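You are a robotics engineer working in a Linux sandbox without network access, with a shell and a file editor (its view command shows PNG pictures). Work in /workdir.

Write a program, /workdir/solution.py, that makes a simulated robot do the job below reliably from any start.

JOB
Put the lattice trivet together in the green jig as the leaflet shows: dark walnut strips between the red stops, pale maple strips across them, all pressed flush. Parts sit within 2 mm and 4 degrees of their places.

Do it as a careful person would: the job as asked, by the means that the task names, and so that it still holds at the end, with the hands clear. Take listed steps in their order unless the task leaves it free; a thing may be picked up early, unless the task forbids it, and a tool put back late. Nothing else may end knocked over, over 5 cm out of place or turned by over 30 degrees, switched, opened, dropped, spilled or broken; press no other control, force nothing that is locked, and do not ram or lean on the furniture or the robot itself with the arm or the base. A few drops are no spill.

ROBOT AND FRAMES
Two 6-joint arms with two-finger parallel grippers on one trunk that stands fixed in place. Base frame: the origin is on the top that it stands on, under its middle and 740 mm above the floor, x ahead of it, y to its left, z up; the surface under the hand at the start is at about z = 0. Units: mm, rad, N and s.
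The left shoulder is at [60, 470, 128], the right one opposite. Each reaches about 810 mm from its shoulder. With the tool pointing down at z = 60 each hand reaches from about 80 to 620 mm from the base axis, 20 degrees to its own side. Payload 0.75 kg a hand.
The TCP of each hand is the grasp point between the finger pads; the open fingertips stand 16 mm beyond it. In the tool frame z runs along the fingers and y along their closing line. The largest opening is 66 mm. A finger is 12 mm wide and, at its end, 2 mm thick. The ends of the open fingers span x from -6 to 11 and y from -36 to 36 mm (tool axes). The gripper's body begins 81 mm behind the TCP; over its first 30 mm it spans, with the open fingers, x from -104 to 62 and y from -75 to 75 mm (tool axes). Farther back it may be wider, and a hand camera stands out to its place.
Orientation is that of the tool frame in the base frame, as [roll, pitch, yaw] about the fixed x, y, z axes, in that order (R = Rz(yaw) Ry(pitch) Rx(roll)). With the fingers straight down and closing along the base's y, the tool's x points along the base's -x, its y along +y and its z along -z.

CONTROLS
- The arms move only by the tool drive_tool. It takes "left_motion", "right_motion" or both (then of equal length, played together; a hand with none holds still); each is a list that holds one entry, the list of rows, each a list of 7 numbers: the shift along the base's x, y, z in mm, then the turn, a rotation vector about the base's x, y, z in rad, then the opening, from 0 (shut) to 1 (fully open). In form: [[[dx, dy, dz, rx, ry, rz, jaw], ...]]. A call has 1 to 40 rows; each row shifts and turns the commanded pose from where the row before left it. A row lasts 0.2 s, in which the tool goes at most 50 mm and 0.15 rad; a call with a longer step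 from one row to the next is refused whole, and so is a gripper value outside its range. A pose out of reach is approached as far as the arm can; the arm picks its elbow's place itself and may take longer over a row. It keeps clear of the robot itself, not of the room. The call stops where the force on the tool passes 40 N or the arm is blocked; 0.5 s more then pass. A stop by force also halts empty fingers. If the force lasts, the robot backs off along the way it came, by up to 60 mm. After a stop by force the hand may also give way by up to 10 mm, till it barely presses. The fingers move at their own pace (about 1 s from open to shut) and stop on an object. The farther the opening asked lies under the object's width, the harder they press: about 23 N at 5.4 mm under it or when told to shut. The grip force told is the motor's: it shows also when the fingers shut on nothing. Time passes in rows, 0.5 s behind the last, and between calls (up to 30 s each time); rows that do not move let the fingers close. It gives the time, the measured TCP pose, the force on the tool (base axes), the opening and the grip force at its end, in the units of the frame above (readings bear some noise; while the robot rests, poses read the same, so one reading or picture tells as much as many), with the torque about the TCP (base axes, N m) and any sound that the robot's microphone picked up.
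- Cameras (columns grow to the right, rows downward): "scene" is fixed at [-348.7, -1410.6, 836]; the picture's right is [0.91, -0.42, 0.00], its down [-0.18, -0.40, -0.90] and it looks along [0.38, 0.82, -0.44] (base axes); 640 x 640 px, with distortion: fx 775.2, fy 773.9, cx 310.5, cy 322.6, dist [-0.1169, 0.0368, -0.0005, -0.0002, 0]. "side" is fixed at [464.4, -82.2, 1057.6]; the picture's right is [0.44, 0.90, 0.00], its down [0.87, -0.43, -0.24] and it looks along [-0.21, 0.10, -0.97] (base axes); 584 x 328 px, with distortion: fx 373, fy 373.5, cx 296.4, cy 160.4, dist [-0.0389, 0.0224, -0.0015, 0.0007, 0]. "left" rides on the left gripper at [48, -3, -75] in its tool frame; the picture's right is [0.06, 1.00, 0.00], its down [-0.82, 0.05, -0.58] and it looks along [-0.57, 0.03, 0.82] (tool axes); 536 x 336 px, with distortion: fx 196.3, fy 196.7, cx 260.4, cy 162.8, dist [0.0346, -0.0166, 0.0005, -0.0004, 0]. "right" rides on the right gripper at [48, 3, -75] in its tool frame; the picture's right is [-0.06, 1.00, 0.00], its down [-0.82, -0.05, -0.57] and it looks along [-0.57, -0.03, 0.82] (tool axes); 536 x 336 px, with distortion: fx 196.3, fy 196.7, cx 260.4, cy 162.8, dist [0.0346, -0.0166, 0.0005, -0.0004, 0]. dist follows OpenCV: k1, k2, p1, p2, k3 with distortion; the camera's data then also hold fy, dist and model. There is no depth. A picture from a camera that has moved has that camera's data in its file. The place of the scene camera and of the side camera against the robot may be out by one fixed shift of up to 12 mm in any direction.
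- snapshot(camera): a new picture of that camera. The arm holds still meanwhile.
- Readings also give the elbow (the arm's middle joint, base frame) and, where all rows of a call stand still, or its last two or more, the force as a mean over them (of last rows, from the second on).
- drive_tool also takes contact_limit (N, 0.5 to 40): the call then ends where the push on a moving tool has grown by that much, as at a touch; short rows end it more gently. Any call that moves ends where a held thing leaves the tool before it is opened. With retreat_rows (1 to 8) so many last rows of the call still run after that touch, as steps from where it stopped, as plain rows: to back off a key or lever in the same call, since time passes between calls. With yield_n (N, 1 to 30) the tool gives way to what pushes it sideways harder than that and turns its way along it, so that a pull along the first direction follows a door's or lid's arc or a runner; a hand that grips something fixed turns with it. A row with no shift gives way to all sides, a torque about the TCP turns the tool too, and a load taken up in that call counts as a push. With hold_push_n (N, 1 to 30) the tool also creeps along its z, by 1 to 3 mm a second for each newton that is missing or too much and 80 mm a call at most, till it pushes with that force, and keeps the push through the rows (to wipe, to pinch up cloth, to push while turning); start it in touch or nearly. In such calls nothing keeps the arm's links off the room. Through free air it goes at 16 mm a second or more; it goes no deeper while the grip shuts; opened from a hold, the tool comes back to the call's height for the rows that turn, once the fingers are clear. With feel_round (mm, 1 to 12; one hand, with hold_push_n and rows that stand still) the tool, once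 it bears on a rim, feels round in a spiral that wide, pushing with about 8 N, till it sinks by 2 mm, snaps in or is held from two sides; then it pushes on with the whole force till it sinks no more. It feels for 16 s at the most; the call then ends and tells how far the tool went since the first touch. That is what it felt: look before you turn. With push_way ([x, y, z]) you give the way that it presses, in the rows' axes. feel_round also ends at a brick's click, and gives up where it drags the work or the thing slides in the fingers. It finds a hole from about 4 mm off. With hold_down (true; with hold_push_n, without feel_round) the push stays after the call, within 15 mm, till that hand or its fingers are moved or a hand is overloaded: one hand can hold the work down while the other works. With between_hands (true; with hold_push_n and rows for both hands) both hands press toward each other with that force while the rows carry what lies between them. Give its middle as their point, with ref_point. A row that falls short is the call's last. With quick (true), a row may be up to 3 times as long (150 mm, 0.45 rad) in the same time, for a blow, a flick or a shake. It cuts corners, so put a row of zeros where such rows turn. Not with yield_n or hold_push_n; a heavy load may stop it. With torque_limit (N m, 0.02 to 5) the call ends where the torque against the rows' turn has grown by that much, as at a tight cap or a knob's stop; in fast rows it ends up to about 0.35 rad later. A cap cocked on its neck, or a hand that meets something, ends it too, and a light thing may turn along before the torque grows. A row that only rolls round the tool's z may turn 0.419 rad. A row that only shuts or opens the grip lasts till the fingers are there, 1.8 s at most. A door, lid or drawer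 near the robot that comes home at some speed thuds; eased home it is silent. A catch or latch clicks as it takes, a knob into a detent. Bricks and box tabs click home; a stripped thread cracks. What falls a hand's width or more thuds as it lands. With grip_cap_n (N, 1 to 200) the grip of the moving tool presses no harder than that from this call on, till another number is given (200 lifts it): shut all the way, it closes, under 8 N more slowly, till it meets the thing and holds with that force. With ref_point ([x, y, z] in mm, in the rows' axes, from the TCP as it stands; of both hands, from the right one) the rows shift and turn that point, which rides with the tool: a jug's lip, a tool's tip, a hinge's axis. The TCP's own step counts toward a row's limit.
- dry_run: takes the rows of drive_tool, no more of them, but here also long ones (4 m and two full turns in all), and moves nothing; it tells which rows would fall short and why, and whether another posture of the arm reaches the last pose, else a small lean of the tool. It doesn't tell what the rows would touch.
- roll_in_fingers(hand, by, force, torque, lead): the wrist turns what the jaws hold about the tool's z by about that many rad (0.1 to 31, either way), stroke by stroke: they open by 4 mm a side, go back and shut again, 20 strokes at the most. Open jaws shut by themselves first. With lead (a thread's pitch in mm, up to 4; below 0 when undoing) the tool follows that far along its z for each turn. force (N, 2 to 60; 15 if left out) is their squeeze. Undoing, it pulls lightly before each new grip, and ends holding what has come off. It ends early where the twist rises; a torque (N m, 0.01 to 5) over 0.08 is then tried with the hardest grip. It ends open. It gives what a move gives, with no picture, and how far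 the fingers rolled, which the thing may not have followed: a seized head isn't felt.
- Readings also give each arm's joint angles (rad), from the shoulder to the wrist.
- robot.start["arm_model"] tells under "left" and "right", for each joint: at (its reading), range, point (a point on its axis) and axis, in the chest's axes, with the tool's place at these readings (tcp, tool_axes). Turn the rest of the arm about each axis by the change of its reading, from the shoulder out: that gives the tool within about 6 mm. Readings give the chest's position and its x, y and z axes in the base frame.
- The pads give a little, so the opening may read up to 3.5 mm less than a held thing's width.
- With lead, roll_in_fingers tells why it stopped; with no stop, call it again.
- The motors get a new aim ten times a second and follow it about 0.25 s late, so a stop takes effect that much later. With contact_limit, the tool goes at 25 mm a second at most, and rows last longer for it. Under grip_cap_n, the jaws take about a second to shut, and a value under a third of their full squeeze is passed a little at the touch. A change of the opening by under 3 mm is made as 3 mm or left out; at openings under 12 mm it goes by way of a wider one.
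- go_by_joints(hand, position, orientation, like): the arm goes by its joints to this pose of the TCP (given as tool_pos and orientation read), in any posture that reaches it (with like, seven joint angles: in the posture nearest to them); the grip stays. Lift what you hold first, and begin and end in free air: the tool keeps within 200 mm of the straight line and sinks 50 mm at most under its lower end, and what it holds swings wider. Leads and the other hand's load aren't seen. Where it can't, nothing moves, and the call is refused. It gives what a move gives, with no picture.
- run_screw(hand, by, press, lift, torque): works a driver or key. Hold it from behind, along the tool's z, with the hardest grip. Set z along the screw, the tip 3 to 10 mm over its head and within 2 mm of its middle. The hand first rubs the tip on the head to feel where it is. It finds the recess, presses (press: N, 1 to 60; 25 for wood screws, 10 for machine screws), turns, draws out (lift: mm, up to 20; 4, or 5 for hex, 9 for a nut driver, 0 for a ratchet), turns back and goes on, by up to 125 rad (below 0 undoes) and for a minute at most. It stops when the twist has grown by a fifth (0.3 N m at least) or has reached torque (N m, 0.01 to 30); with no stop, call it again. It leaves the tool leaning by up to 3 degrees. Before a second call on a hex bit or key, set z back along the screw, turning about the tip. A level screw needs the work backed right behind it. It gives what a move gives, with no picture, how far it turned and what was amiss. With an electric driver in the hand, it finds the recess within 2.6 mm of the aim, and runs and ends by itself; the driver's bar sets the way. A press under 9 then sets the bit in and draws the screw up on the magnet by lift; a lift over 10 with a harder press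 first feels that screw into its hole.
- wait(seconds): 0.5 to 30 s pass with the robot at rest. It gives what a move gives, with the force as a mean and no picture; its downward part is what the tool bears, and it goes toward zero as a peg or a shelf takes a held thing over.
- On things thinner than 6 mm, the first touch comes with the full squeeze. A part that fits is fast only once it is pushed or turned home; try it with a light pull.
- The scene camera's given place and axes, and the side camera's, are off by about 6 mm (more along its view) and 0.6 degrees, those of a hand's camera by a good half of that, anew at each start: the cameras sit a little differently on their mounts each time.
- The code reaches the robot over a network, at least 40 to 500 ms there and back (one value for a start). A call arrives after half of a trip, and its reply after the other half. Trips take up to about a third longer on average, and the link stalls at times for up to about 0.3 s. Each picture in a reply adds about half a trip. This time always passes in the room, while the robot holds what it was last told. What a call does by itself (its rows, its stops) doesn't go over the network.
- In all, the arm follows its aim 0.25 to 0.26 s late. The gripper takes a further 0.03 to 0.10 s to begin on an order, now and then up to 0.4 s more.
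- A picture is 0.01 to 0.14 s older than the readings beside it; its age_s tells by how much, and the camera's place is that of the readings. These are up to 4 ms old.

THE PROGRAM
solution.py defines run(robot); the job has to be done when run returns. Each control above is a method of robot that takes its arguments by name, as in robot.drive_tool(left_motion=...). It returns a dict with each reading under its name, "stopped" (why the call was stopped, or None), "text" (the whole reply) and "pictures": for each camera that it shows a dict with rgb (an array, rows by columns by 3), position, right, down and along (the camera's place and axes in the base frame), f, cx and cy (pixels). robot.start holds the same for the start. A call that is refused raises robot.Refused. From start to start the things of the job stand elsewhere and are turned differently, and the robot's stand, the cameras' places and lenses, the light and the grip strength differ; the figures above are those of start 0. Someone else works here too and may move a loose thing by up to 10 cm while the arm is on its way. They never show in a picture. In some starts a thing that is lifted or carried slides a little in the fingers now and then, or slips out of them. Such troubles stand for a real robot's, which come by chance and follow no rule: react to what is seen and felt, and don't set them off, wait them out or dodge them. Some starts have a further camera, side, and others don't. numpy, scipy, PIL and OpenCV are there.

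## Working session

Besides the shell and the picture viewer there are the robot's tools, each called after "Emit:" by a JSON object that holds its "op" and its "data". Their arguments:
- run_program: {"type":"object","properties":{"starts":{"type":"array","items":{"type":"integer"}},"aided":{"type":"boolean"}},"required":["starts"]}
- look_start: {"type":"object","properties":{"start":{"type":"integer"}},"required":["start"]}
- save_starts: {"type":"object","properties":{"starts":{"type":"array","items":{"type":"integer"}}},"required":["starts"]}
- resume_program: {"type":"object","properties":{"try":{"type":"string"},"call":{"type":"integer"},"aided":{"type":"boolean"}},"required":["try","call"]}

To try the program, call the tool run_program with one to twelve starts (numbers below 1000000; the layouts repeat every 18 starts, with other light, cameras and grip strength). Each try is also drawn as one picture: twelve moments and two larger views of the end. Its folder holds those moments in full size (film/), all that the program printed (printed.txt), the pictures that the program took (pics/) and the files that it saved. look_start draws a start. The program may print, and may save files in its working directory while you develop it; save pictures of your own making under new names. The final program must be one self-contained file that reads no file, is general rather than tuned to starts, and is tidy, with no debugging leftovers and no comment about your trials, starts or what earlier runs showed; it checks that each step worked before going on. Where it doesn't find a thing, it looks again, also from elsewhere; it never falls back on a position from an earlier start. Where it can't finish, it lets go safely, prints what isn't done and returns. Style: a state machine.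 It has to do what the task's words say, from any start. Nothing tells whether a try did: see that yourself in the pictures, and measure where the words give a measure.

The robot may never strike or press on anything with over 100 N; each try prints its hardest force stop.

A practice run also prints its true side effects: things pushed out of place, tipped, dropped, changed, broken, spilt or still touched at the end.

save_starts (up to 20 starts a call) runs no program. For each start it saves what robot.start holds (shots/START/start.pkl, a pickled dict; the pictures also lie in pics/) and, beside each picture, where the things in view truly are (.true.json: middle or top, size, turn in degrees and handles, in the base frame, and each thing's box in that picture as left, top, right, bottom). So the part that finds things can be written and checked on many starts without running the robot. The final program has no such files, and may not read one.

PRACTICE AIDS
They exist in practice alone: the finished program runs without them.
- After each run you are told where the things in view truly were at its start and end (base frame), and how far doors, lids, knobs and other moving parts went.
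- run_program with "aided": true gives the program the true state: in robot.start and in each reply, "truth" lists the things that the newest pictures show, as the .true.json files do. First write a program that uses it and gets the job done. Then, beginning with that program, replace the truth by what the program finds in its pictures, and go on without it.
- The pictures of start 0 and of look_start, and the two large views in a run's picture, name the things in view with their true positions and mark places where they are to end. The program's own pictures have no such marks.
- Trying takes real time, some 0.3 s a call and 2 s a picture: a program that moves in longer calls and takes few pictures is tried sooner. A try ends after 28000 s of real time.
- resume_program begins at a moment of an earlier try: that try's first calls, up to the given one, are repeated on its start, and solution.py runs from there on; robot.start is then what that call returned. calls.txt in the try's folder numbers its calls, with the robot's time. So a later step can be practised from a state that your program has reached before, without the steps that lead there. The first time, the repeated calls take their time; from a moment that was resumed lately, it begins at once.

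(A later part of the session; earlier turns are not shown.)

```bash
cd /workdir && grep -v "^      look\|calib" runs/046_start412/log.txt | cut -c1-230 | head -70; cat tmp/t61.out
```

```text
== CALIBRATE t=0 pic=0
== SURVEY t=593.2 pic=10
       slot3-2 walnut 124.0 [ 286.9 -122.8   19.2] 89.2 sup 0.19 60 roll 0 like 0.0 [0, 1] truth 208.0 [329.0, -120.0, 21.0] 90.0 tilt 0 [12.0, 30.0]
       slot3-2 walnut 124.0 [ 287.4 -122.3   19.5] 88.4 sup 0.08 54 roll 0 like 0.0 [0, 0] truth 208.0 [329.0, -120.0, 21.0] 90.0 tilt 0 [12.0, 30.0]
       slot3+2 walnut 124.0 [ 454.4 -125.    20.3] 89.3 sup 0.0 60 roll 0 like 0.0 [0, 0] truth 208.0 [413.0, -120.0, 21.0] -90.0 tilt 0 [12.0, 30.0]
       slot3+2 walnut 124.0 [ 453.1 -121.2   21.3] 91.2 sup 0.06 65 roll -1 like 0.0 [0, 0] truth 208.0 [413.0, -120.0, 21.0] -90.0 tilt 0 [12.0, 30.0]
       spot maple 124.0 [ 299.5 -338.5    5.8] -2.2 sup 1.0 108 roll 1 like 0.96 [1, 1] truth 124.0 [302.0, -337.0, 9.0] -2.0 tilt 0 [0.0, 18.0]
       spot maple 124.0 [ 479.2 -548.4    7.4] 5.6 sup 1.0 108 roll 0 like 0.95 [1, 1] truth 124.0 [486.0, -545.0, 9.0] 7.0 tilt 0 [0.0, 18.0]
       spot walnut 124.0 [ 238.3 -130.8   35.8] 50.0 sup 1.0 117 roll -100 like 0.93 [1, 1] truth 124.0 [232.0, -106.0, 16.0] -136.0 tilt 97 [0.0, 33.0]
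       spot maple 208.0 [ 345.5 -290.1    6.2] 0.8 sup 0.98 176 roll 1 like 0.95 [1, 1] truth 208.0 [348.0, -288.0, 9.0] 1.0 tilt 0 [0.0, 18.0]
       slot3-2 walnut 124.0 [ 285.7 -122.7   21.9] 89.1 sup 0.54 60 roll -1 like 0.0 [0, 0] truth 208.0 [329.0, -120.0, 21.0] 90.0 tilt 0 [12.0, 30.0]
       slot3-2 walnut 124.0 [ 285.4 -120.3   22.4] 89.1 sup 0.49 85 roll -5 like 0.0 [0, 0] truth 208.0 [329.0, -120.0, 21.0] 90.0 tilt 0 [12.0, 30.0]
       slot3+2 walnut 124.0 [ 454.6 -125.    21. ] 89.2 sup 0.0 0 roll 0 like 0.0 [0, 0] truth 208.0 [413.0, -120.0, 21.0] -90.0 tilt 0 [12.0, 30.0]
       slot3+2 walnut 124.0 [ 454.6 -125.    21. ] 89.2 sup 0.0 0 roll 0 like 0.0 [0, 0] truth 208.0 [413.0, -120.0, 21.0] -90.0 tilt 0 [12.0, 30.0]
       spot maple 208.0 [ 469.4 -386.1    9.9] 0.6 sup 1.0 176 roll 0 like 0.97 [1, 1] truth 208.0 [475.0, -381.0, 9.0] 2.0 tilt 0 [0.0, 18.0]
       spot maple 208.0 [ 343.5 -436.7    8. ] 10.0 sup 1.0 176 roll 0 like 0.94 [1, 1] truth 208.0 [348.0, -434.0, 9.0] 11.0 tilt 0 [0.0, 18.0]
       slot3-2 walnut 124.0 [ 286.1 -122.8   20. ] 89.2 sup 0.66 30 roll 0 like 0.0 [0, 0] truth 208.0 [329.0, -120.0, 21.0] 90.0 tilt 0 [12.0, 30.0]
       slot3-2 walnut 124.0 [ 285.8 -124.1   19.9] 89.3 sup 0.51 34 roll -2 like 0.0 [0, 0] truth 208.0 [329.0, -120.0, 21.0] 90.0 tilt 0 [12.0, 30.0]
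       slot3+2 walnut 124.0 [ 454.6 -125.    21. ] 89.2 sup 0.0 0 roll 0 like 0.0 [0, 0] truth 208.0 [413.0, -120.0, 21.0] -90.0 tilt 0 [12.0, 30.0]
       slot3+2 walnut 124.0 [ 454.6 -125.    21. ] 89.2 sup 0.0 0 roll 0 like 0.0 [0, 0] truth 208.0 [413.0, -120.0, 21.0] -90.0 tilt 0 [12.0, 30.0]
       slot3-2 walnut 124.0 [ 285.5 -122.7   25. ] 89.3 sup 0.39 111 roll -1 like 0.0 [0, 0] truth 208.0 [329.0, -120.0, 21.0] 90.0 tilt 0 [12.0, 30.0]
       slot3-2 walnut 124.0 [ 285.9 -125.1   22.6] 89.1 sup 0.4 124 roll -4 like 0.0 [0, 0] truth 208.0 [329.0, -120.0, 21.0] 90.0 tilt 0 [12.0, 30.0]
       slot3+2 walnut 124.0 [ 454.6 -125.    21. ] 89.2 sup 0.0 0 roll 0 like 0.0 [0, 0] truth 208.0 [413.0, -120.0, 21.0] -90.0 tilt 0 [12.0, 30.0]
       slot3+2 walnut 124.0 [ 454.6 -125.    21. ] 89.2 sup 0.0 0 roll 0 like 0.0 [0, 0] truth 208.0 [413.0, -120.0, 21.0] -90.0 tilt 0 [12.0, 30.0]
       slot3-2 walnut 124.0 [ 286.6 -122.7   21. ] 89.2 sup 0.0 0 roll 0 like 0.0 [0, 0] truth 208.0 [329.0, -120.0, 21.0] 90.0 tilt 0 [12.0, 30.0]
       slot3-2 walnut 124.0 [ 286.6 -122.7   21. ] 89.2 sup 0.0 0 roll 0 like 0.0 [0, 0] truth 208.0 [329.0, -120.0, 21.0] 90.0 tilt 0 [12.0, 30.0]
       slot3+2 walnut 124.0 [ 454.6 -125.    21. ] 89.2 sup 0.0 0 roll 0 like 0.0 [0, 0] truth 208.0 [413.0, -120.0, 21.0] -90.0 tilt 0 [12.0, 30.0]
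       slot3+2 walnut 124.0 [ 454.6 -125.    21. ] 89.2 sup 0.0 0 roll 0 like 0.0 [0, 0] truth 208.0 [413.0, -120.0, 21.0] -90.0 tilt 0 [12.0, 30.0]
       spot walnut 124.0 [288.1 251.5   8.6] 14.4 sup 0.98 125 roll 0 like 0.6 [1, 1] truth 124.0 [284.0, 255.0, 9.0] 15.0 tilt 0 [0.0, 18.0]
       slot3-2 walnut 124.0 [ 286.8 -122.7   20.1] 89.1 sup 0.23 56 roll 0 like 0.0 [0, 0] truth 208.0 [329.0, -120.0, 21.0] 90.0 tilt 0 [12.0, 30.0]
       slot3-2 walnut 124.0 [ 288.2 -124.1   20.9] 88.9 sup 0.31 72 roll 1 like 0.0 [0, 0] truth 208.0 [329.0, -120.0, 21.0] 90.0 tilt 0 [12.0, 30.0]
       slot3+2 walnut 124.0 [ 454.4 -125.    20.9] 89.2 sup 0.0 61 roll 0 like 0.0 [0, 0] truth 208.0 [413.0, -120.0, 21.0] -90.0 tilt 0 [12.0, 30.0]
       slot3+2 walnut 124.0 [ 451.8 -126.6   20.7] 88.3 sup 0.07 62 roll 0 like 0.0 [0, 0] truth 208.0 [413.0, -120.0, 21.0] -90.0 tilt 0 [12.0, 30.0]
       spot walnut 124.0 [289.2 251.7   7.3] 14.3 sup 1.0 132 roll 1 like 0.94 [1, 1] truth 124.0 [284.0, 255.0, 9.0] 15.0 tilt 0 [0.0, 18.0]
       slot3-2 walnut 124.0 [ 286.6 -122.7   21. ] 89.2 sup 0.0 0 roll 0 like 0.0 [0, 0] truth 208.0 [329.0, -120.0, 21.0] 90.0 tilt 0 [12.0, 30.0]
       slot3-2 walnut 124.0 [ 286.6 -122.7   21. ] 89.2 sup 0.0 0 roll 0 like 0.0 [0, 0] truth 208.0 [329.0, -120.0, 21.0] 90.0 tilt 0 [12.0, 30.0]
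       slot3+2 walnut 124.0 [ 454.3 -124.9   18.9] 89.2 sup 0.06 64 roll 0 like 0.0 [1, 0] truth 208.0 [413.0, -120.0, 21.0] -90.0 tilt 0 [12.0, 30.0]
       slot3+2 walnut 124.0 [ 450.8 -125.9   19.1] 87.8 sup 0.12 59 roll 0 like 0.0 [0, 0] truth 208.0 [413.0, -120.0, 21.0] -90.0 tilt 0 [12.0, 30.0]
       slot3-2 walnut 124.0 [ 286.6 -122.7   21. ] 89.2 sup 0.0 0 roll 0 like 0.0 [0, 0] truth 208.0 [329.0, -120.0, 21.0] 90.0 tilt 0 [12.0, 30.0]
       slot3-2 walnut 124.0 [ 286.6 -122.7   21. ] 89.2 sup 0.0 0 roll 0 like 0.0 [0, 0] truth 208.0 [329.0, -120.0, 21.0] 90.0 tilt 0 [12.0, 30.0]
       slot3+2 walnut 124.0 [ 454.6 -125.    21. ] 89.2 sup 0.0 0 roll 0 like 0.0 [0, 0] truth 208.0 [413.0, -120.0, 21.0] -90.0 tilt 0 [12.0, 30.0]
       slot3+2 walnut 124.0 [ 454.6 -125.    21. ] 89.2 sup 0.0 0 roll 0 like 0.0 [0, 0] truth 208.0 [413.0, -120.0, 21.0] -90.0 tilt 0 [12.0, 30.0]
       slot3-2 walnut 124.0 [ 285.2 -122.8   21.5] 89.5 sup 0.75 57 roll 0 like 0.0 [0, 0] truth 208.0 [329.0, -120.0, 21.0] 90.0 tilt 0 [12.0, 30.0]
       slot3-2 walnut 124.0 [ 284.  -124.    21.1] 89.5 sup 0.75 52 roll -3 like 0.0 [0, 0] truth 208.0 [329.0, -120.0, 21.0] 90.0 tilt 0 [12.0, 30.0]
       slot3+2 walnut 124.0 [ 454.6 -125.    21. ] 89.2 sup 0.0 65 roll 0 like 0.0 [0, 0] truth 208.0 [413.0, -120.0, 21.0] -90.0 tilt 0 [12.0, 30.0]
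       slot3+2 walnut 124.0 [ 454.6 -123.4   20. ] 89.3 sup 0.01 65 roll 0 like 0.0 [0, 0] truth 208.0 [413.0, -120.0, 21.0] -90.0 tilt 0 [12.0, 30.0]
       slot3-2 walnut 124.0 [ 285.6 -122.7   20.1] 88.8 sup 0.58 17 roll 0 like 0.37 [0, 0] truth 208.0 [329.0, -120.0, 21.0] 90.0 tilt 0 [12.0, 30.0]
       slot3-2 walnut 124.0 [ 284.7 -124.2   20.9] 88.4 sup 0.55 22 roll -1 like 0.0 [0, 0] truth 208.0 [329.0, -120.0, 21.0] 90.0 tilt 0 [12.0, 30.0]
       slot3+2 walnut 124.0 [ 454.6 -125.    21. ] 89.2 sup 0.0 0 roll 0 like 0.0 [0, 0] truth 208.0 [413.0, -120.0, 21.0] -90.0 tilt 0 [12.0, 30.0]
       slot3+2 walnut 124.0 [ 454.6 -125.    21. ] 89.2 sup 0.0 0 roll 0 like 0.0 [0, 0] truth 208.0 [413.0, -120.0, 21.0] -90.0 tilt 0 [12.0, 30.0]
       slot3-2 walnut 124.0 [ 286.6 -122.7   21. ] 89.2 sup 0.0 0 roll 0 like 0.0 [0, 0] truth 208.0 [329.0, -120.0, 21.0] 90.0 tilt 0 [12.0, 30.0]
       slot3-2 walnut 124.0 [ 286.6 -122.7   21. ] 89.2 sup 0.0 0 roll 0 like 0.0 [0, 0] truth 208.0 [329.0, -120.0, 21.0] 90.0 tilt 0 [12.0, 30.0]
       slot3+2 walnut 124.0 [ 454.6 -125.    21. ] 89.2 sup 0.0 0 roll 0 like 0.0 [0, 0] truth 208.0 [413.0, -120.0, 21.0] -90.0 tilt 0 [12.0, 30.0]
       slot3+2 walnut 124.0 [ 454.6 -125.    21. ] 89.2 sup 0.0 0 roll 0 like 0.0 [0, 0] truth 208.0 [413.0, -120.0, 21.0] -90.0 tilt 0 [12.0, 30.0]
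       slot3-2 walnut 124.0 [ 286.6 -122.7   21. ] 89.2 sup 0.0 0 roll 0 like 0.0 [0, 0] truth 208.0 [329.0, -120.0, 21.0] 90.0 tilt 0 [12.0, 30.0]
       slot3-2 walnut 124.0 [ 286.6 -122.7   21. ] 89.2 sup 0.0 0 roll 0 like 0.0 [0, 0] truth 208.0 [329.0, -120.0, 21.0] 90.0 tilt 0 [12.0, 30.0]
       slot3+2 walnut 124.0 [ 454.6 -125.    21. ] 89.2 sup 0.0 0 roll 0 like 0.0 [0, 0] truth 208.0 [413.0, -120.0, 21.0] -90.0 tilt 0 [12.0, 30.0]
       slot3+2 walnut 124.0 [ 454.6 -125.    21. ] 89.2 sup 0.0 0 roll 0 like 0.0 [0, 0] truth 208.0 [413.0, -120.0, 21.0] -90.0 tilt 0 [12.0, 30.0]
       spot walnut 124.0 [ 231.1 -114.9   26.3] 44.7 sup 0.95 120 roll -94 like 0.93 [1, 1] truth 124.0 [232.0, -106.0, 16.0] -136.0 tilt 97 [0.0, 33.0]
== PLAN t=681.7 pic=22
   dry: right hand would fall short: row 23, 24, 25, 26, 27, 28, 29, 30, 31, 32, 33, 34 (row 23: joint 6 at its end (1 is at the shoulder); short by 13.0 mm and 0.175 rad; another posture of the arm reaches t
   dry: right hand would fall short: row 23, 24, 25, 26, 27, 28, 29, 30, 31, 32, 33, 34 (row 23: joint 6 at its end (1 is at the shoulder); short by 18.0 mm and 0.227 rad; another posture of the arm reaches t
   move right 14.0 None [ 231.1 -114.9   26.3] 44.7 [ 168.3 -301.2   11.3] 89.2 [24.   0.  15.5] roll -1 way [[-140.0, 7.0], [-200.0, -180.0]]
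== GRIP t=681.7 pic=22
       grip walnut 124.0 [ 230.8 -108.9   19. ] 42.8 sup 0.93 130 roll -98 like 0.93 [0, 0] truth 124.0 [232.0, -106.0, 16.0] -136.0 tilt 97 [0.0, 33.0]
   grip [ 230.8 -108.9   19. ] [ 20.1  21.9 -81.8   3.   -3.2  -2.1]
       grip walnut 124.0 [ 231.8 -108.5   16.2] 42.9 sup 0.93 87 roll -97 like 0.94 [0, 0] truth 124.0 [232.0, -106.0, 16.0] -136.0 tilt 97 [0.0, 33.0]
   grip [ 231.8 -108.5   16.2] [  0.4   4.5 -24.2   1.3  -0.9   0.3]
   width 17.1 [ 0.1 -1.2 -0.2 -0.  -0.2 -0.1]
== CARRY t=697.7 pic=24
```

View /workdir/runs/046_start412/film.png

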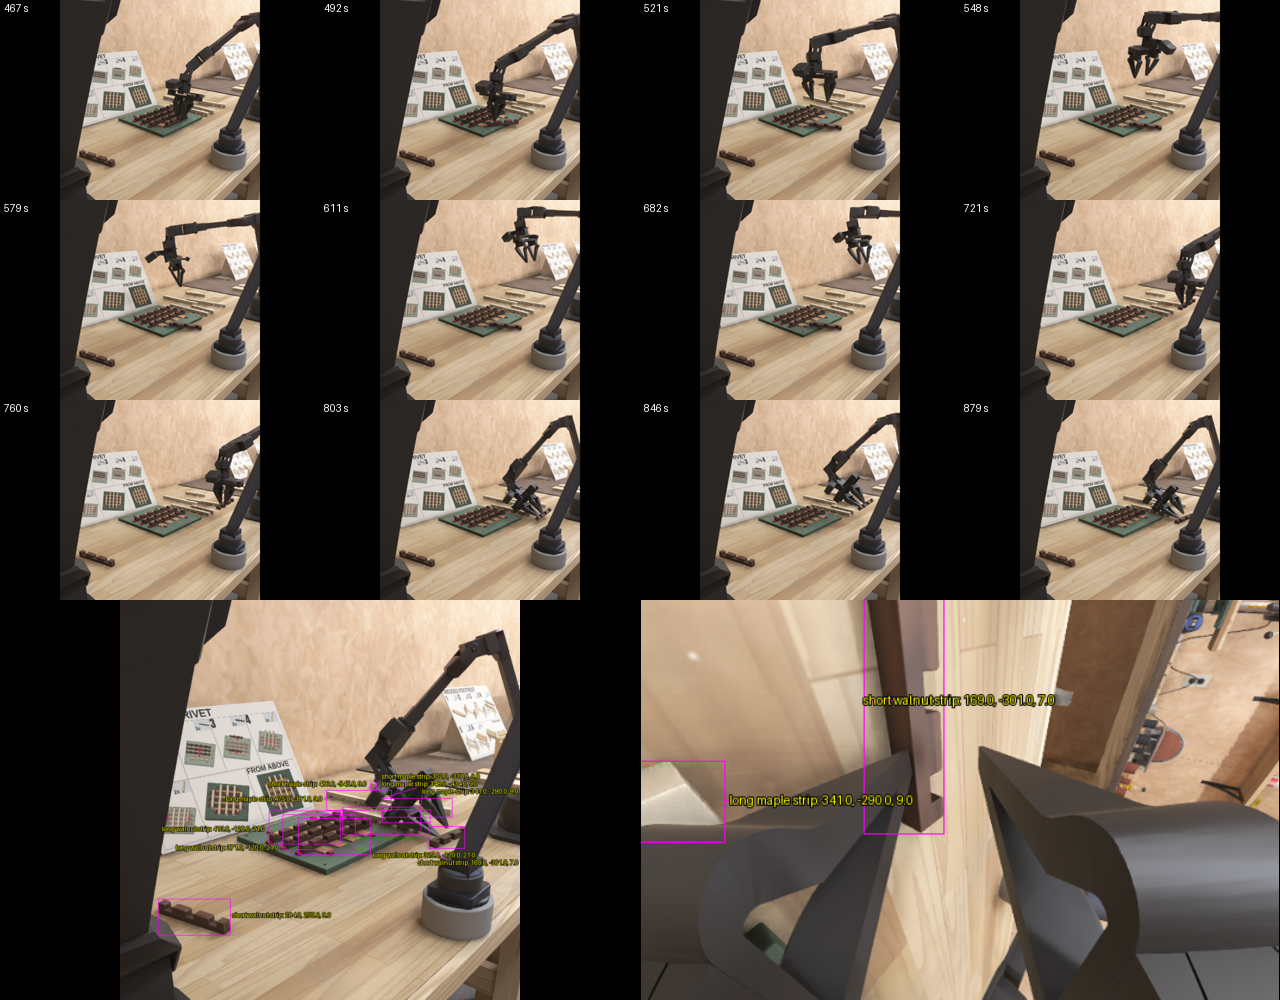

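```bash
cd /workdir && grep -v "^      look\|calib\|slot3" runs/046_start412/log.txt | cut -c1-200 | sed -n '20,60p'; cat tmp/t61.out; ps aux | grep t61 | head -3
```

```text
   grip [ 231.8 -108.5   16.2] [  0.4   4.5 -24.2   1.3  -0.9   0.3]
   width 17.1 [ 0.1 -1.2 -0.2 -0.  -0.2 -0.1]
== CARRY t=697.7 pic=24
== SET_ASIDE t=703.3 pic=24
SET_ASIDE: the hand is caught on something
== RECOVER t=710.0 pic=24
   RECOVER right 17.1 [ 184.3 -275.6   31.1] [-1.  -4.1 35.3]
   dry: right hand would fall short: row 24, 25, 26, 27, 28, 29, 30, 31, 32, 33, 34 (row 24: joint 6 at its end (1 is at the shoulder); short by 12.0 mm and 0.157 rad; another posture of the arm reach
   dry: right hand would fall short: row 25, 26, 27, 28, 29, 30, 31, 32, 33, 34, 35 (row 25: joint 6 at its end (1 is at the shoulder); short by 12.0 mm and 0.157 rad; another posture of the arm reach
   dry: right hand would fall short: row 24, 25, 26, 27, 28, 29, 30, 31, 32, 33, 34 (row 24: joint 6 at its end (1 is at the shoulder); short by 14.0 mm and 0.175 rad; another posture of the arm reach
   dry: right hand would fall short: row 25, 26, 27, 28, 29, 30, 31, 32, 33, 34, 35 (row 25: joint 6 at its end (1 is at the shoulder); short by 13.0 mm and 0.192 rad; another posture of the arm reach
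The strip is put aside.
== CARRY t=712.6 pic=24
== SET_ASIDE t=722.1 pic=24
SET_ASIDE: the hand is caught on something
== RECOVER t=728.9 pic=24
   RECOVER right 16.9 [ 183.  -275.3   32.3] [-3.2 -3.2 36.6]
   dry: right hand would fall short: row 24, 25, 26, 27, 28, 29, 30, 31, 32, 33, 34 (row 24: joint 6 at its end (1 is at the shoulder); short by 12.0 mm and 0.157 rad; another posture of the arm reach
   dry: right hand would fall short: row 25, 26, 27, 28, 29, 30, 31, 32, 33, 34, 35 (row 25: joint 6 at its end (1 is at the shoulder); short by 12.0 mm and 0.157 rad; another posture of the arm reach
   dry: right hand would fall short: row 24, 25, 26, 27, 28, 29, 30, 31, 32, 33, 34 (row 24: joint 6 at its end (1 is at the shoulder); short by 14.0 mm and 0.175 rad; another posture of the arm reach
   dry: right hand would fall short: row 25, 26, 27, 28, 29, 30, 31, 32, 33, 34, 35 (row 25: joint 6 at its end (1 is at the shoulder); short by 13.0 mm and 0.175 rad; another posture of the arm reach
The strip is put aside.
== CARRY t=731.5 pic=24
== SET_ASIDE t=741.0 pic=24
SET_ASIDE: the hand is caught on something
== RECOVER t=747.7 pic=24
   RECOVER right 16.9 [ 183.  -275.5   31.7] [-2.5 -1.3 38. ]
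   dry: right hand would fall short: row 24, 25, 26, 27, 28, 29, 30, 31, 32, 33, 34 (row 24: joint 6 at its end (1 is at the shoulder); short by 12.0 mm and 0.157 rad; another posture of the arm reach
   dry: right hand would fall short: row 25, 26, 27, 28, 29, 30, 31, 32, 33, 34, 35 (row 25: joint 6 at its end (1 is at the shoulder); short by 12.0 mm and 0.157 rad; another posture of the arm reach
   dry: right hand would fall short: row 24, 25, 26, 27, 28, 29, 30, 31, 32, 33, 34 (row 24: joint 6 at its end (1 is at the shoulder); short by 14.0 mm and 0.175 rad; another posture of the arm reach
   dry: right hand would fall short: row 25, 26, 27, 28, 29, 30, 31, 32, 33, 34, 35 (row 25: joint 6 at its end (1 is at the shoulder); short by 13.0 mm and 0.175 rad; another posture of the arm reach
The strip is put aside.
== CARRY t=750.2 pic=24
== SET_ASIDE t=759.8 pic=24
SET_ASIDE: stopped in row 6 (right hand): the force on the tool passed its limit at 40 N (the readings are from after the stop); the commanded pose is now the measured one
== RECOVER t=767.2 pic=24
   RECOVER right 16.9 [ 183.2 -276.4   32.3] [-0.8 -0.9  3.9]
   dry: right hand would fall short: row 24, 25, 26, 27, 28, 29, 30, 31, 32, 33, 34 (row 24: joint 6 at its end (1 is at the shoulder); short by 12.0 mm and 0.157 rad; another posture of the arm reach
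   dry: right hand would fall short: row 25, 26, 27, 28, 29, 30, 31, 32, 33, 34, 35 (row 25: joint 6 at its end (1 is at the shoulder); short by 12.0 mm and 0.157 rad; another posture of the arm reach
   dry: right hand would fall short: row 24, 25, 26, 27, 28, 29, 30, 31, 32, 33, 34 (row 24: joint 6 at its end (1 is at the shoulder); short by 14.0 mm and 0.175 rad; another posture of the arm reach
   dry: right hand would fall short: row 25, 26, 27, 28, 29, 30, 31, 32, 33, 34, 35 (row 25: joint 6 at its end (1 is at the shoulder); short by 13.0 mm and 0.175 rad; another posture of the arm reach
```

```bash
cd /workdir; cat tmp/t61.out | tail -20; pgrep -af t61.py; ls dev | head -100; wc -l dev/p?.py; cat dev/dbg.py; cat dev/build.sh
```

```text
an1.py
askew.pkl
build.sh
c412.pkl
cal0.py
cal1.py
cases.pkl
crop.py
dbg.py
ed.py
fallen_cases.pkl
fing.pkl
fing.py
jigobs.pkl
kin.py
lf.sh
lg.sh
mos.py
old
old21
old28
p1.py
p2.py
p3.py
p4.py
p5.py
probe1.py
probe2.py
probe3.py
sh.py
t1.py
t10.py
t11.py
t12.py
t13.py
t2.py
t20.py
t21.py
t22.py
t23.py
t24.py
t25.py
t26.py
t27.py
t28.py
t29.py
t3.py
t30.py
t31.py
t32.py
t33.py
t34.py
t35.py
t36.py
t37.py
t38.py
t39.py
t4.py
t40.py
t41.py
t42.py
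t43.py
t44.py
t45.py
t46.py
t47.py
t48.py
t49.py
t5.py
t50.py
t51.py
t52.py
t53.py
t54.py
t55.py
t56.py
t57.py
t58.py
t59.py
t6.py
t60.py
t61.py
t7.py
t8.py
t9.py
tips.sh
tr.py
unused.py
util.py
v32
v38
zoom.py
   97 dev/p1.py
  645 dev/p2.py
  250 dev/p3.py
  191 dev/p4.py
  717 dev/p5.py
 1900 total


_print, _log = print, open("log.txt", "w")
def print(*a, loud=True):
    _print(*a, file=_log, flush=True)
    if loud and not str(a[0]).startswith((" ", "==")): _print(*a)


class DEBUG:
    n = 0
    dump = True
    robot = None
    reply = None
    np.set_printoptions(precision=1, suppress=True, linewidth=220)

    def state(job, state):
        if DEBUG.robot is None:
            DEBUG.robot = job.robot
            for name in ("drive_tool", "snapshot"):
                def wrapped(_f=getattr(job.robot, name), _n=name, **k):
                    r = _f(**k); DEBUG.calls += 1
                    if _n == "snapshot": DEBUG.reply = r; DEBUG.n += 1
                    else:
                        DEBUG.time, DEBUG.text = r["time"], r["text"]
                        for line in r["text"].split("\n"):
                            if "sound" in line or "heard" in line: print("      SOUND", line)
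                    return r
                setattr(job.robot, name, wrapped)
        print(f"== {state.name} t={DEBUG.time} pic={DEBUG.n}")
    time = 0
    calls = 0

    def note(*a):
        print("  ", *[round(float(x), 1) if isinstance(x, (float, np.floating)) else x for x in a])

    def look(bench, arm, picture, camera, bodies, blockers):
        import pickle, copy
        DEBUG.bodies, DEBUG.blockers, DEBUG.arm = bodies, blockers, arm
        print("      look", DEBUG.n, arm.hand, [(b.shown, round(b.support, 2)) for b in bodies if b.shown > 15], "err", arm.error * [1, 1, 1, 57, 57, 57])

    def show(picture, camera, strips, tag, prior=None):
        import pickle, os
        truth = (DEBUG.reply or {}).get("truth") or []
        for s in strips:
            t = min((t for t in truth if WOOD_NAMES[s.wood] in t["name"]), key=lambda t: np.linalg.norm(t["centre"] - s.pose[:3, 3]), default=None)
            print("      ", tag, WOOD_NAMES[s.wood], s.length, s.pose[:3, 3], round(heading(s.pose) / DEG, 1), "sup", round(s.support, 2), s.shown, "roll", round(np.arctan2(s.pose[2, 1], s.pose[2, 2]) / DEG), "like", round(s.likeness, 2), [int(e) for e in s.ends],
                  "" if t is None else f"truth {t['size'][0]} {t['centre']} {t['yaw']} tilt {t.get('tilt')} {t.get('foot_top_z')}")
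        pack = lambda b: (getattr(b, "wood", None), getattr(b, "length", None), b.pose)
        pickle.dump(dict(data=DEBUG.reply["pictures"], free=np.packbits(picture.free), camera=camera, strips=[pack(s) for s in strips], bodies=[pack(b) for b in DEBUG.bodies],
                         blockers=[pack(b) for b in DEBUG.blockers], prior=prior, truth=truth, tool=DEBUG.arm.pose), open(f"d{DEBUG.n:03d}{tag}.pkl", "wb")) if DEBUG.dump else None
        im = cv2.resize(picture.rgb[:, :, ::-1].astype(np.uint8), None, fx=2, fy=2, interpolation=cv2.INTER_CUBIC)
        allb = [*[b for b in DEBUG.bodies if not (tag.startswith('slot') and b.shape is strips[0].shape and np.linalg.norm(b.pose[:3, 3] - strips[0].pose[:3, 3]) < 15)], *strips]
        for b in allb:
            i, px, n, kk, w = visible_edges(picture, camera, b, allb)
            if not len(i): continue
            t, f = picture.find_edges(px, n, kk, 2.5); ok = f & (np.linalg.norm(t - px, axis=1) < 1.3)
            for p, o in zip(px, ok): cv2.circle(im, tuple(np.rint((p + .5) * 2 - .5).astype(int)), 1, ((255, 80, 0) if b not in strips else (0, 255, 0)) if o else (0, 0, 255), -1)
        im = np.ascontiguousarray(im[::-1, ::-1]); cv2.putText(im, f"{DEBUG.n} {tag}", (10, 30), 0, 1, (0, 255, 255), 2)
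        cv2.imwrite(f"v{DEBUG.n:03d}{tag}.jpg", im, [1, 80])


DROPS = 0.0
if DROPS:
    _carry, _rng = Job.carry, None
    def carry(self):
        global _rng
        move, arm = self.move, self.move.arm
        _rng = _rng or np.random.default_rng(int(abs(arm.home_pose[0, 3]) * 1000))
        if move.strip.roll or self.setbacks.count(len(self.bench.filled)) > 2 or _rng.random() > DROPS:
            return _carry(self)
        stages = [aloft(arm.pose @ self.held.pose), *move.way[1:]] + [raised(move.goal, 10 if move.strip.wood == WALNUT else 24)] * bool(move.slot)
        route = arm.route([p @ inverse(self.held.pose) for p in stages], 28, self.held.pose)
        k = int(_rng.integers(3, len(route) + 4)); roll = _rng.choice([0, 0, 0, -40, 40]) * (k < len(route) - 6)
        arm.follow(arm.path(route[:k]))
        if roll: arm.go(rolled(raised(arm.pose @ self.held.pose, 10), roll * DEG) @ inverse(self.held.pose), about=self.held.pose)
        print(f"   TESTDROP {k}/{len(route)} roll {roll}")
        arm.opening = 40
        if roll or k >= len(route): arm.send([arm.command])
        else: arm.follow(arm.path(route[k:k + 3]), free=False)
        arm.go(raised(arm.pose, 25)); arm.set_opening(0)
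        raise Stopped("test drop")
    Job.carry = carry


BESIDE = 0.0
if BESIDE:
    _carry2, _rng2 = Job.carry, np.random.default_rng(5)
    def carry(self):
        move, arm = self.move, self.move.arm
        if not move.slot or self.setbacks.count(len(self.bench.filled)) > 0 or _rng2.random() > BESIDE:
            return _carry2(self)
        d, z = [(126, 10), (133, 5), (128, 10)][int(_rng2.integers(3))]
        rel = inverse(self.bench.jig) @ move.goal
        rel[:3, 3] = (-d, 0, z) if move.strip.wood == WALNUT else (0, -d, z)
        place = self.bench.jig @ rel
        tools = [p @ inverse(self.held.pose) for p in [aloft(arm.pose @ self.held.pose), *move.way[1:], aloft(place), place]]
        if not arm.can_follow(arm.route(tools, 28, self.held.pose)): return _carry2(self)
        arm.go(*tools[:-1], speed=28, about=self.held.pose); self.bench.look(arm, self.held); arm.go(tools[-1], speed=8, free=False)
        print(f"   TESTDROP beside {d}")
        arm.set_opening(50); arm.go(raised(arm.pose, 35)); arm.set_opening(0)
        raise Stopped("test drop")
    Job.carry = carry


RESUME = [(WALNUT, 0), (WALNUT, 1), (WALNUT, -1)]
if RESUME:
    _cal = Job.calibrate
    def calibrate(self):
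        if not self.setbacks:
            for arm in self.arms:
                arm.opening = 66; arm.take(self.robot.drive_tool(**arm.motion([np.r_[0, 0, 8, 0, 0, 0]] * 5)))
                self.robot.start["pictures"][arm.hand] = self.robot.snapshot(camera=arm.hand)["pictures"][arm.hand]
        state = _cal(self)
        self.bench.filled, self.setbacks = [Slot(*s) for s in RESUME], [0]
        return state
    Job.calibrate = calibrate
    _init = Job.__init__
    def init(self, robot):
        robot.start.setdefault("pictures", {})
        for hand in ("left", "right"):
            robot.start["pictures"][hand] = robot.snapshot(camera=hand)["pictures"][hand]
        _init(self, robot)
    Job.__init__ = init
    _plan = Job.plan
    def plan(self):
        return State.FINISH if len(self.bench.filled) >= 5 and not self.unchecked else _plan(self)
    Job.plan = plan
#!/bin/bash
cd /workdir/dev
if [ "$1" = final ]; then cat p1.py p2.py p3.py p4.py p5.py | grep -v '#DBG' > ../solution.py
else cat p1.py p2.py p3.py p4.py p5.py dbg.py > ../solution.py; fi
python -m py_compile ../solution.py && wc -l ../solution.py
```

```bash
cd /workdir; cat dev/p1.py dev/p3.py
```

```text
"""Assembles the lattice trivet in its jig.

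The arms are soft and their readings are off, so every fine move is closed over
the hand cameras: edge models of the jig, the strips and the fingertips are
fitted to the pictures.  A state machine (class Job) takes each strip through
finding, gripping, carrying, seating, pressing and checking.

Units are mm, rad and N.  Poses are 4 x 4 matrices; a small change of a pose is
a shift and a rotation vector about the pose's own origin, in world axes.
"""
import itertools
from contextlib import suppress
from dataclasses import dataclass, replace
from enum import Enum, auto
from functools import cached_property

import cv2
import numpy as np
from scipy.spatial import ConvexHull
from scipy.spatial.transform import Rotation

DEG, QUARTER = np.pi / 180, np.pi / 2

# The kit.  A strip's frame lies in its middle: x along it, z up as it is built in.
PITCH = 42.0
LONG, SHORT = 208.0, 124.0
WIDTH, HEIGHT = 14.0, 18.0
NOTCH, CHAMFER = 14.4, 1.5
# The jig's frame lies in the middle of its plate's top, y along the walnut strips.
PLATE_HALF, PLATE_TOP = 124.0, 12.0
BLOCK_HALF, BLOCK_TOP = 13.7, 3.7

# The gripper: opening and the middle of the fingers' ends in the tool frame.
FULL_OPENING = 66.0
TIP = np.array([3.0, 0.0, 16.5])


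# ---------------------------------------------------------------- poses

def rotation(vector):
    return cv2.Rodrigues(np.asarray(vector, float))[0]


def frame(position=(0, 0, 0), axes=np.eye(3)):
    pose = np.eye(4)
    pose[:3, :3], pose[:3, 3] = axes, position
    return pose


def level(x, y, z, yaw):
    return frame((x, y, z), rotation((0, 0, yaw)))


def rolled(pose, angle):
    return pose @ frame(axes=rotation((angle, 0, 0)))


def raised(pose, height):
    return frame((0, 0, height)) @ pose


def inverse(pose):
    return frame(-pose[:3, :3].T @ pose[:3, 3], pose[:3, :3].T)


def moved(pose, change):
    return frame(pose[:3, 3] + change[:3], rotation(change[3:]) @ pose[:3, :3])


def gap(goal, pose):
    """The change that takes pose to goal."""
    turn = Rotation.from_matrix(goal[:3, :3] @ pose[:3, :3].T).as_rotvec()
    return np.r_[goal[:3, 3] - pose[:3, 3], turn]


def apply(pose, points):
    return np.asarray(points, float) @ pose[:3, :3].T + pose[:3, 3]


def heading(pose):
    return np.arctan2(pose[1, 0], pose[0, 0])


def wrap(angle, period=2 * np.pi):
    return (angle + period / 2) % period - period / 2


def spread(pose, shift, turn, pivot=None):
    """Covariance of a pose from deviations in mm and degrees along its own axes."""
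    axes = np.kron(np.eye(2), pose[:3, :3])
    if pivot is not None:
        axes[:3, 3:] = np.cross(pose[:3, :3].T, pose[:3, 3] - pivot).T
    sigma = np.r_[np.broadcast_to(shift, 3), np.broadcast_to(turn, 3) * DEG]
    return axes @ np.diag(sigma ** 2) @ axes.T


HALF_TURN = level(0, 0, 0, np.pi)


# ---------------------------------------------------------------- arms

JOINTS = [0, 1, 3, 4, 5, 6]
STIFFNESS = np.array([60.0, 310.0, 300.0, 60.0, 60.0, 30.0]) * 1000
ROW_SHIFT, ROW_TURN = 48.0, 0.14
REACH = 585.0
MOST_FORCE = 35.0       # near its own limit the robot takes back what it was told
# How much each joint's sag and dead band may change over a move of one radian,
# and how far the tool strays from its aim in any one call.
LAG_DRIFT = np.array([1, 12, 12, 3, 4, 1, 4, 4, 3, 1.5, 1.5, 2]) * 1e-3
SCATTER = np.array([0.7, 0.7, 0.9, 2e-3, 2e-3, 2.5e-3])


class Stopped(Exception):
    """A move could not be made to its end."""


class Blocked(Stopped):
    """A move through what should be free air has ended on something."""


def fingers_at(pose, lean=0.0):
    """The tool with its fingertips at a pose: pointing down, looking along x, its wrist drawn back by lean."""
    return pose @ frame(axes=rotation((0, -lean, 0)) @ np.diag([-1.0, 1.0, -1.0])) @ frame(-TIP)


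def drawn_back(tool, distance, sideways=0.0):
    """A pose of the tool, moved back along its fingers and toward its camera's side."""
    return tool @ frame((sideways, 0, -distance))


class Arm:
    """One arm: its kinematics, what its readings lack, and moves that allow for friction.

    A joint comes to rest short of its command by a sag and by a dead band against the
    way it went.  Both are learnt from each free move and added to the next.
    """

    def __init__(self, robot, hand):
        self.robot, self.hand = robot, hand
        model, chest = robot.start["arm_model"][hand], np.array(robot.start["chest position"])
        self.points = np.array(model["point"])[JOINTS] + chest
        self.axes = np.array(model["axis"])[JOINTS]
        self.axes /= np.linalg.norm(self.axes, axis=1)[:, None]
        self.home = np.array(model["at"])[JOINTS]
        self.home_pose = frame(model["tcp"] + chest, Rotation.from_matrix(np.array(model["tool_axes"]).T).as_matrix())
        self.shoulder = self.points[1]
        self.side = np.sign(self.shoulder[1])
        self.offsets, self.error = np.zeros(6), np.zeros(6)
        self.sag, self.band = np.array([[0, -14, -10, 0, 0, 0], [5, 9, 6, 2, 2, 4]]) * 1e-3
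        self.lag_cov = np.diag((LAG_DRIFT / 2) ** 2)
        self.take(robot.start)
        self.command, self.opening = self.angles, FULL_OPENING
        self.read_mount = inverse(self.read_pose) @ Picture(robot.start["pictures"][hand]).read_pose
        self.mount = None

    def take(self, reply):
        self.angles = np.array(reply[self.hand + "_joint angles"])[JOINTS]
        self.width = reply[self.hand + "_width"]
        self.force = np.array(reply[self.hand + "_ft_force"])
        self.refine(frame(reply[self.hand + "_tool_pos"],
                          Rotation.from_euler("xyz", reply[self.hand + "_orientation"]).as_matrix()))

    def refine(self, read_pose):
        """Makes the joint angles agree with a reading of the tool's pose, which is finer than theirs."""
        self.read_pose = read_pose
        pose, slopes = self.forward(self.angles)
        self.angles = self.angles + np.linalg.solve(slopes, gap(read_pose, pose))

    def picture(self):
        """A new picture of the hand camera.  Its place tells how far the arm has crept."""
        picture = Picture(self.robot.snapshot(camera=self.hand)["pictures"][self.hand])
        self.refine(picture.read_pose @ inverse(self.read_mount))
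        if self.mount is not None:
            picture.hide_fingers(self.mount, self.width)
        return picture

    def forward(self, angles):
        """The tool's pose at these joint angles, and how each joint changes it."""
        chain, points, axes = np.eye(4), [], []
        for point, axis, angle in zip(self.points, self.axes, angles - self.home):
            points.append(apply(chain, point))
            axes.append(chain[:3, :3] @ axis)
            turn = rotation(axis * angle)
            chain = chain @ frame(point - turn @ point, turn)
        pose = chain @ self.home_pose
        return pose, np.hstack([np.cross(axes, pose[:3, 3] - points), axes]).T

    def solve(self, pose, angles):
        """The joint readings, near the given ones, at which the tool truly has this pose."""
        goal, angles = moved(pose, -self.error), angles + self.offsets
        for _ in range(40):
            there, slopes = self.forward(angles)
            step = np.linalg.solve(slopes, gap(goal, there))
            angles = angles + step / max(1, abs(step).max() / 0.3)
            if abs(step).max() < 1e-4:
                return angles - self.offsets
        raise Stopped("the pose is out of reach")

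    @property
    def pose(self):
        return moved(self.forward(self.angles + self.offsets)[0], self.error)

    @property
    def load(self):
        return np.linalg.norm(self.force)

    def wrist(self, pose):
        """Where the wrist lies from the shoulder at this pose of the tool."""
        return pose[:3, 3] - 200 * pose[:3, 2] - self.shoulder

    def stretch(self, pose):
        return np.linalg.norm(self.wrist(pose))

    def bearing(self, point):
        return np.arctan2(point[1] - self.shoulder[1], point[0] - self.shoulder[0])

    def twist(self, pose):
        """The camera's heading, counted from straight away from the shoulder."""
        return wrap(heading(pose @ HALF_TURN) - self.bearing(pose[:3, 3]))

    def within_reach(self, pose):
        """The pose, shifted toward or away from the shoulder as far as need be."""
        wrist = self.wrist(pose)
        out = np.linalg.norm(wrist[:2])
        wanted = np.clip(out, 240, np.sqrt((REACH - 20) ** 2 - wrist[2] ** 2))
        return frame(np.r_[wrist[:2] * (wanted / out - 1), 0]) @ pose

    def line(self, start, goal, speed, about=np.eye(4)):
        """Poses from start to goal that ease in and out.  The frame about, on the tool, goes straight."""
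        turn = self.twist(goal) + self.bearing(goal[:3, 3]) - self.twist(start) - self.bearing(start[:3, 3])
        turn = np.array([0, 0, 0, 0, 0, turn])
        rest = gap(moved(goal @ about, -turn), start @ about)
        count = int(max(np.linalg.norm(rest[:3]), 260 * np.linalg.norm((rest + turn)[3:])) * 1.5 / speed) + 2
        shares = (1 - np.cos(np.linspace(0, np.pi, count + 1)[1:])) / 2
        return [moved(moved(start @ about, rest * share), turn * share) @ inverse(about) for share in shares]

    def route(self, goals, speed=35.0, about=np.eye(4)):
        starts = [self.pose, *goals]
        return [pose for start, goal in zip(starts, goals) for pose in self.line(start, goal, speed, about)]

    def rows(self, commands):
        poses = [self.forward(command)[0] for command in (self.command, *commands)]
        return [gap(pose, last) for last, pose in zip(poses, poses[1:])]

    def path(self, poses):
        """The joint angles at each of a row of poses."""
        return list(itertools.accumulate(poses, lambda last, pose: self.solve(pose, last), initial=self.angles))[1:]

    def motion(self, rows):
        return {self.hand + "_motion": [[[*map(float, row), self.opening / FULL_OPENING] for row in rows]]}

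    def can_play(self, rows):
        text = self.robot.dry_run(**self.motion(rows))["text"]
        if "fall short" in text: print("   dry:", text[:200])  #DBG
        return "fall short" not in text

    def can_follow(self, poses):
        """Asks the robot whether the tool can pass through these poses."""
        try:
            commands = self.path(poses)
        except Stopped:
            return False
        chosen = np.unique(np.linspace(0, len(poses) - 1, 36).round().astype(int))
        return self.can_play(self.rows([commands[i] for i in chosen]))

    def send(self, commands):
        """Plays joint commands as rows of the tool."""
        rows = []
        for step in self.rows(commands):
            parts = int(max(np.linalg.norm(step[:3]) / ROW_SHIFT, np.linalg.norm(step[3:]) / ROW_TURN)) + 1
            rows += [step / parts] * parts
        for first in range(0, len(rows), 40):
            reply = self.robot.drive_tool(**self.motion(rows[first:first + 40]))
            self.take(reply)
            trouble = (reply["stopped"] or self.load > MOST_FORCE and "the hand is caught on something"
                       or "approached as far as" in reply["text"] and "the arm fell short of its aim")
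            if trouble:
                self.command = self.angles
                raise Stopped(trouble)
        self.command = commands[-1]

    def follow(self, path, free=True):
        """Takes the joints along a path, one step a row; free tells that it should end without touching."""
        angles, way, commands = self.angles, np.zeros(6), []
        for goal in path:
            going = abs(goal - angles) > 1.2e-3
            way, angles = np.where(going, np.sign(goal - angles), way), np.where(going, goal, angles)
            commands.append(np.where(way, goal, angles) + self.sag + way * self.band)
        self.lag_cov += np.diag((LAG_DRIFT * (0.03 + np.linalg.norm(angles - self.angles))) ** 2)
        self.send(commands)
        miss = self.forward(self.angles)[0][:3, 3] - self.forward(path[-1])[0][:3, 3]
        if np.linalg.norm(miss) > 40:
            self.command = self.angles
            raise Stopped("the arm fell short of its aim")
        if free and miss[2] > 4 and self.force[2] > 10:
            raise Blocked("something is in the way")
        if free and way.any():
            self.learn(way)

    def learn(self, way):
        """Updates sag and dead band from where the joints that moved have come to rest."""
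        used = np.flatnonzero(way)
        rows = np.hstack([np.eye(6), np.diag(way)])[used]
        noise = (np.linalg.inv(self.forward(self.angles)[1]) * SCATTER)[used]
        gain = self.lag_cov @ rows.T @ np.linalg.inv(rows @ self.lag_cov @ rows.T + noise @ noise.T)
        change = gain @ (self.command - self.angles - self.sag - way * self.band)[used]
        self.sag, self.band = self.sag + change[:6], np.maximum(self.band + change[6:], 0)
        self.lag_cov -= gain @ rows @ self.lag_cov

    def go(self, *goals, speed=35.0, free=True, about=np.eye(4)):
        self.follow(self.path(self.route(goals, speed, about)), free)

    def approach(self, pose):
        """Comes down to a pose with a run-up of every joint, so that friction acts alike each time."""
        goal = self.solve(pose, self.angles)
        down = goal - self.solve(raised(pose, 8), goal)
        run_up = np.where(down < -5e-4, -1, 1) * np.maximum(abs(down), 8e-3)
        halfway = (self.angles + goal - run_up) / 2
        self.follow([halfway] + [goal - run_up * share for share in (1, 1, 0.7, 0.35, 0.1, 0)])

    def jump(self, pose):
        """Goes by the joints, which also makes the robot's commanded pose known."""
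        command = self.solve(pose, self.angles) + self.sag
        goal = self.forward(command)[0]
        self.take(self.robot.go_by_joints(hand=self.hand, position=goal[:3, 3].tolist(),
                                          orientation=Rotation.from_matrix(goal[:3, :3]).as_euler("xyz").tolist(),
                                          like=np.insert(command, 2, 0).tolist()))
        self.command = command

    def lift_off(self, height):
        """Lifts the tool from where it has stopped: straight up, else toward its shoulder or off the trunk."""
        place = self.pose[:2, 3]
        slants = [way / np.linalg.norm(way) for way in (self.shoulder[:2] - place, place)]
        ways = [[np.r_[slant, 1, 0, 0, 0] * height / 8] * 8 for slant in (np.zeros(2), *slants)]
        self.take(self.robot.drive_tool(**self.motion(next(filter(self.can_play, ways), ways[0]))))
        self.jump(self.pose)

    def set_opening(self, opening):
        if opening != self.opening:
            self.opening = opening
            self.send([self.command])

    def push(self, *forces):
        """Presses straight down from where the tool stands, with one force (N) a row."""
        yielding = -self.forward(self.angles)[1][2] / STIFFNESS
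        friction = self.band * np.clip(yielding / 2e-4, -1, 1)
        self.send([self.angles + self.sag + force * yielding + (force > 0) * friction for force in forces])
```

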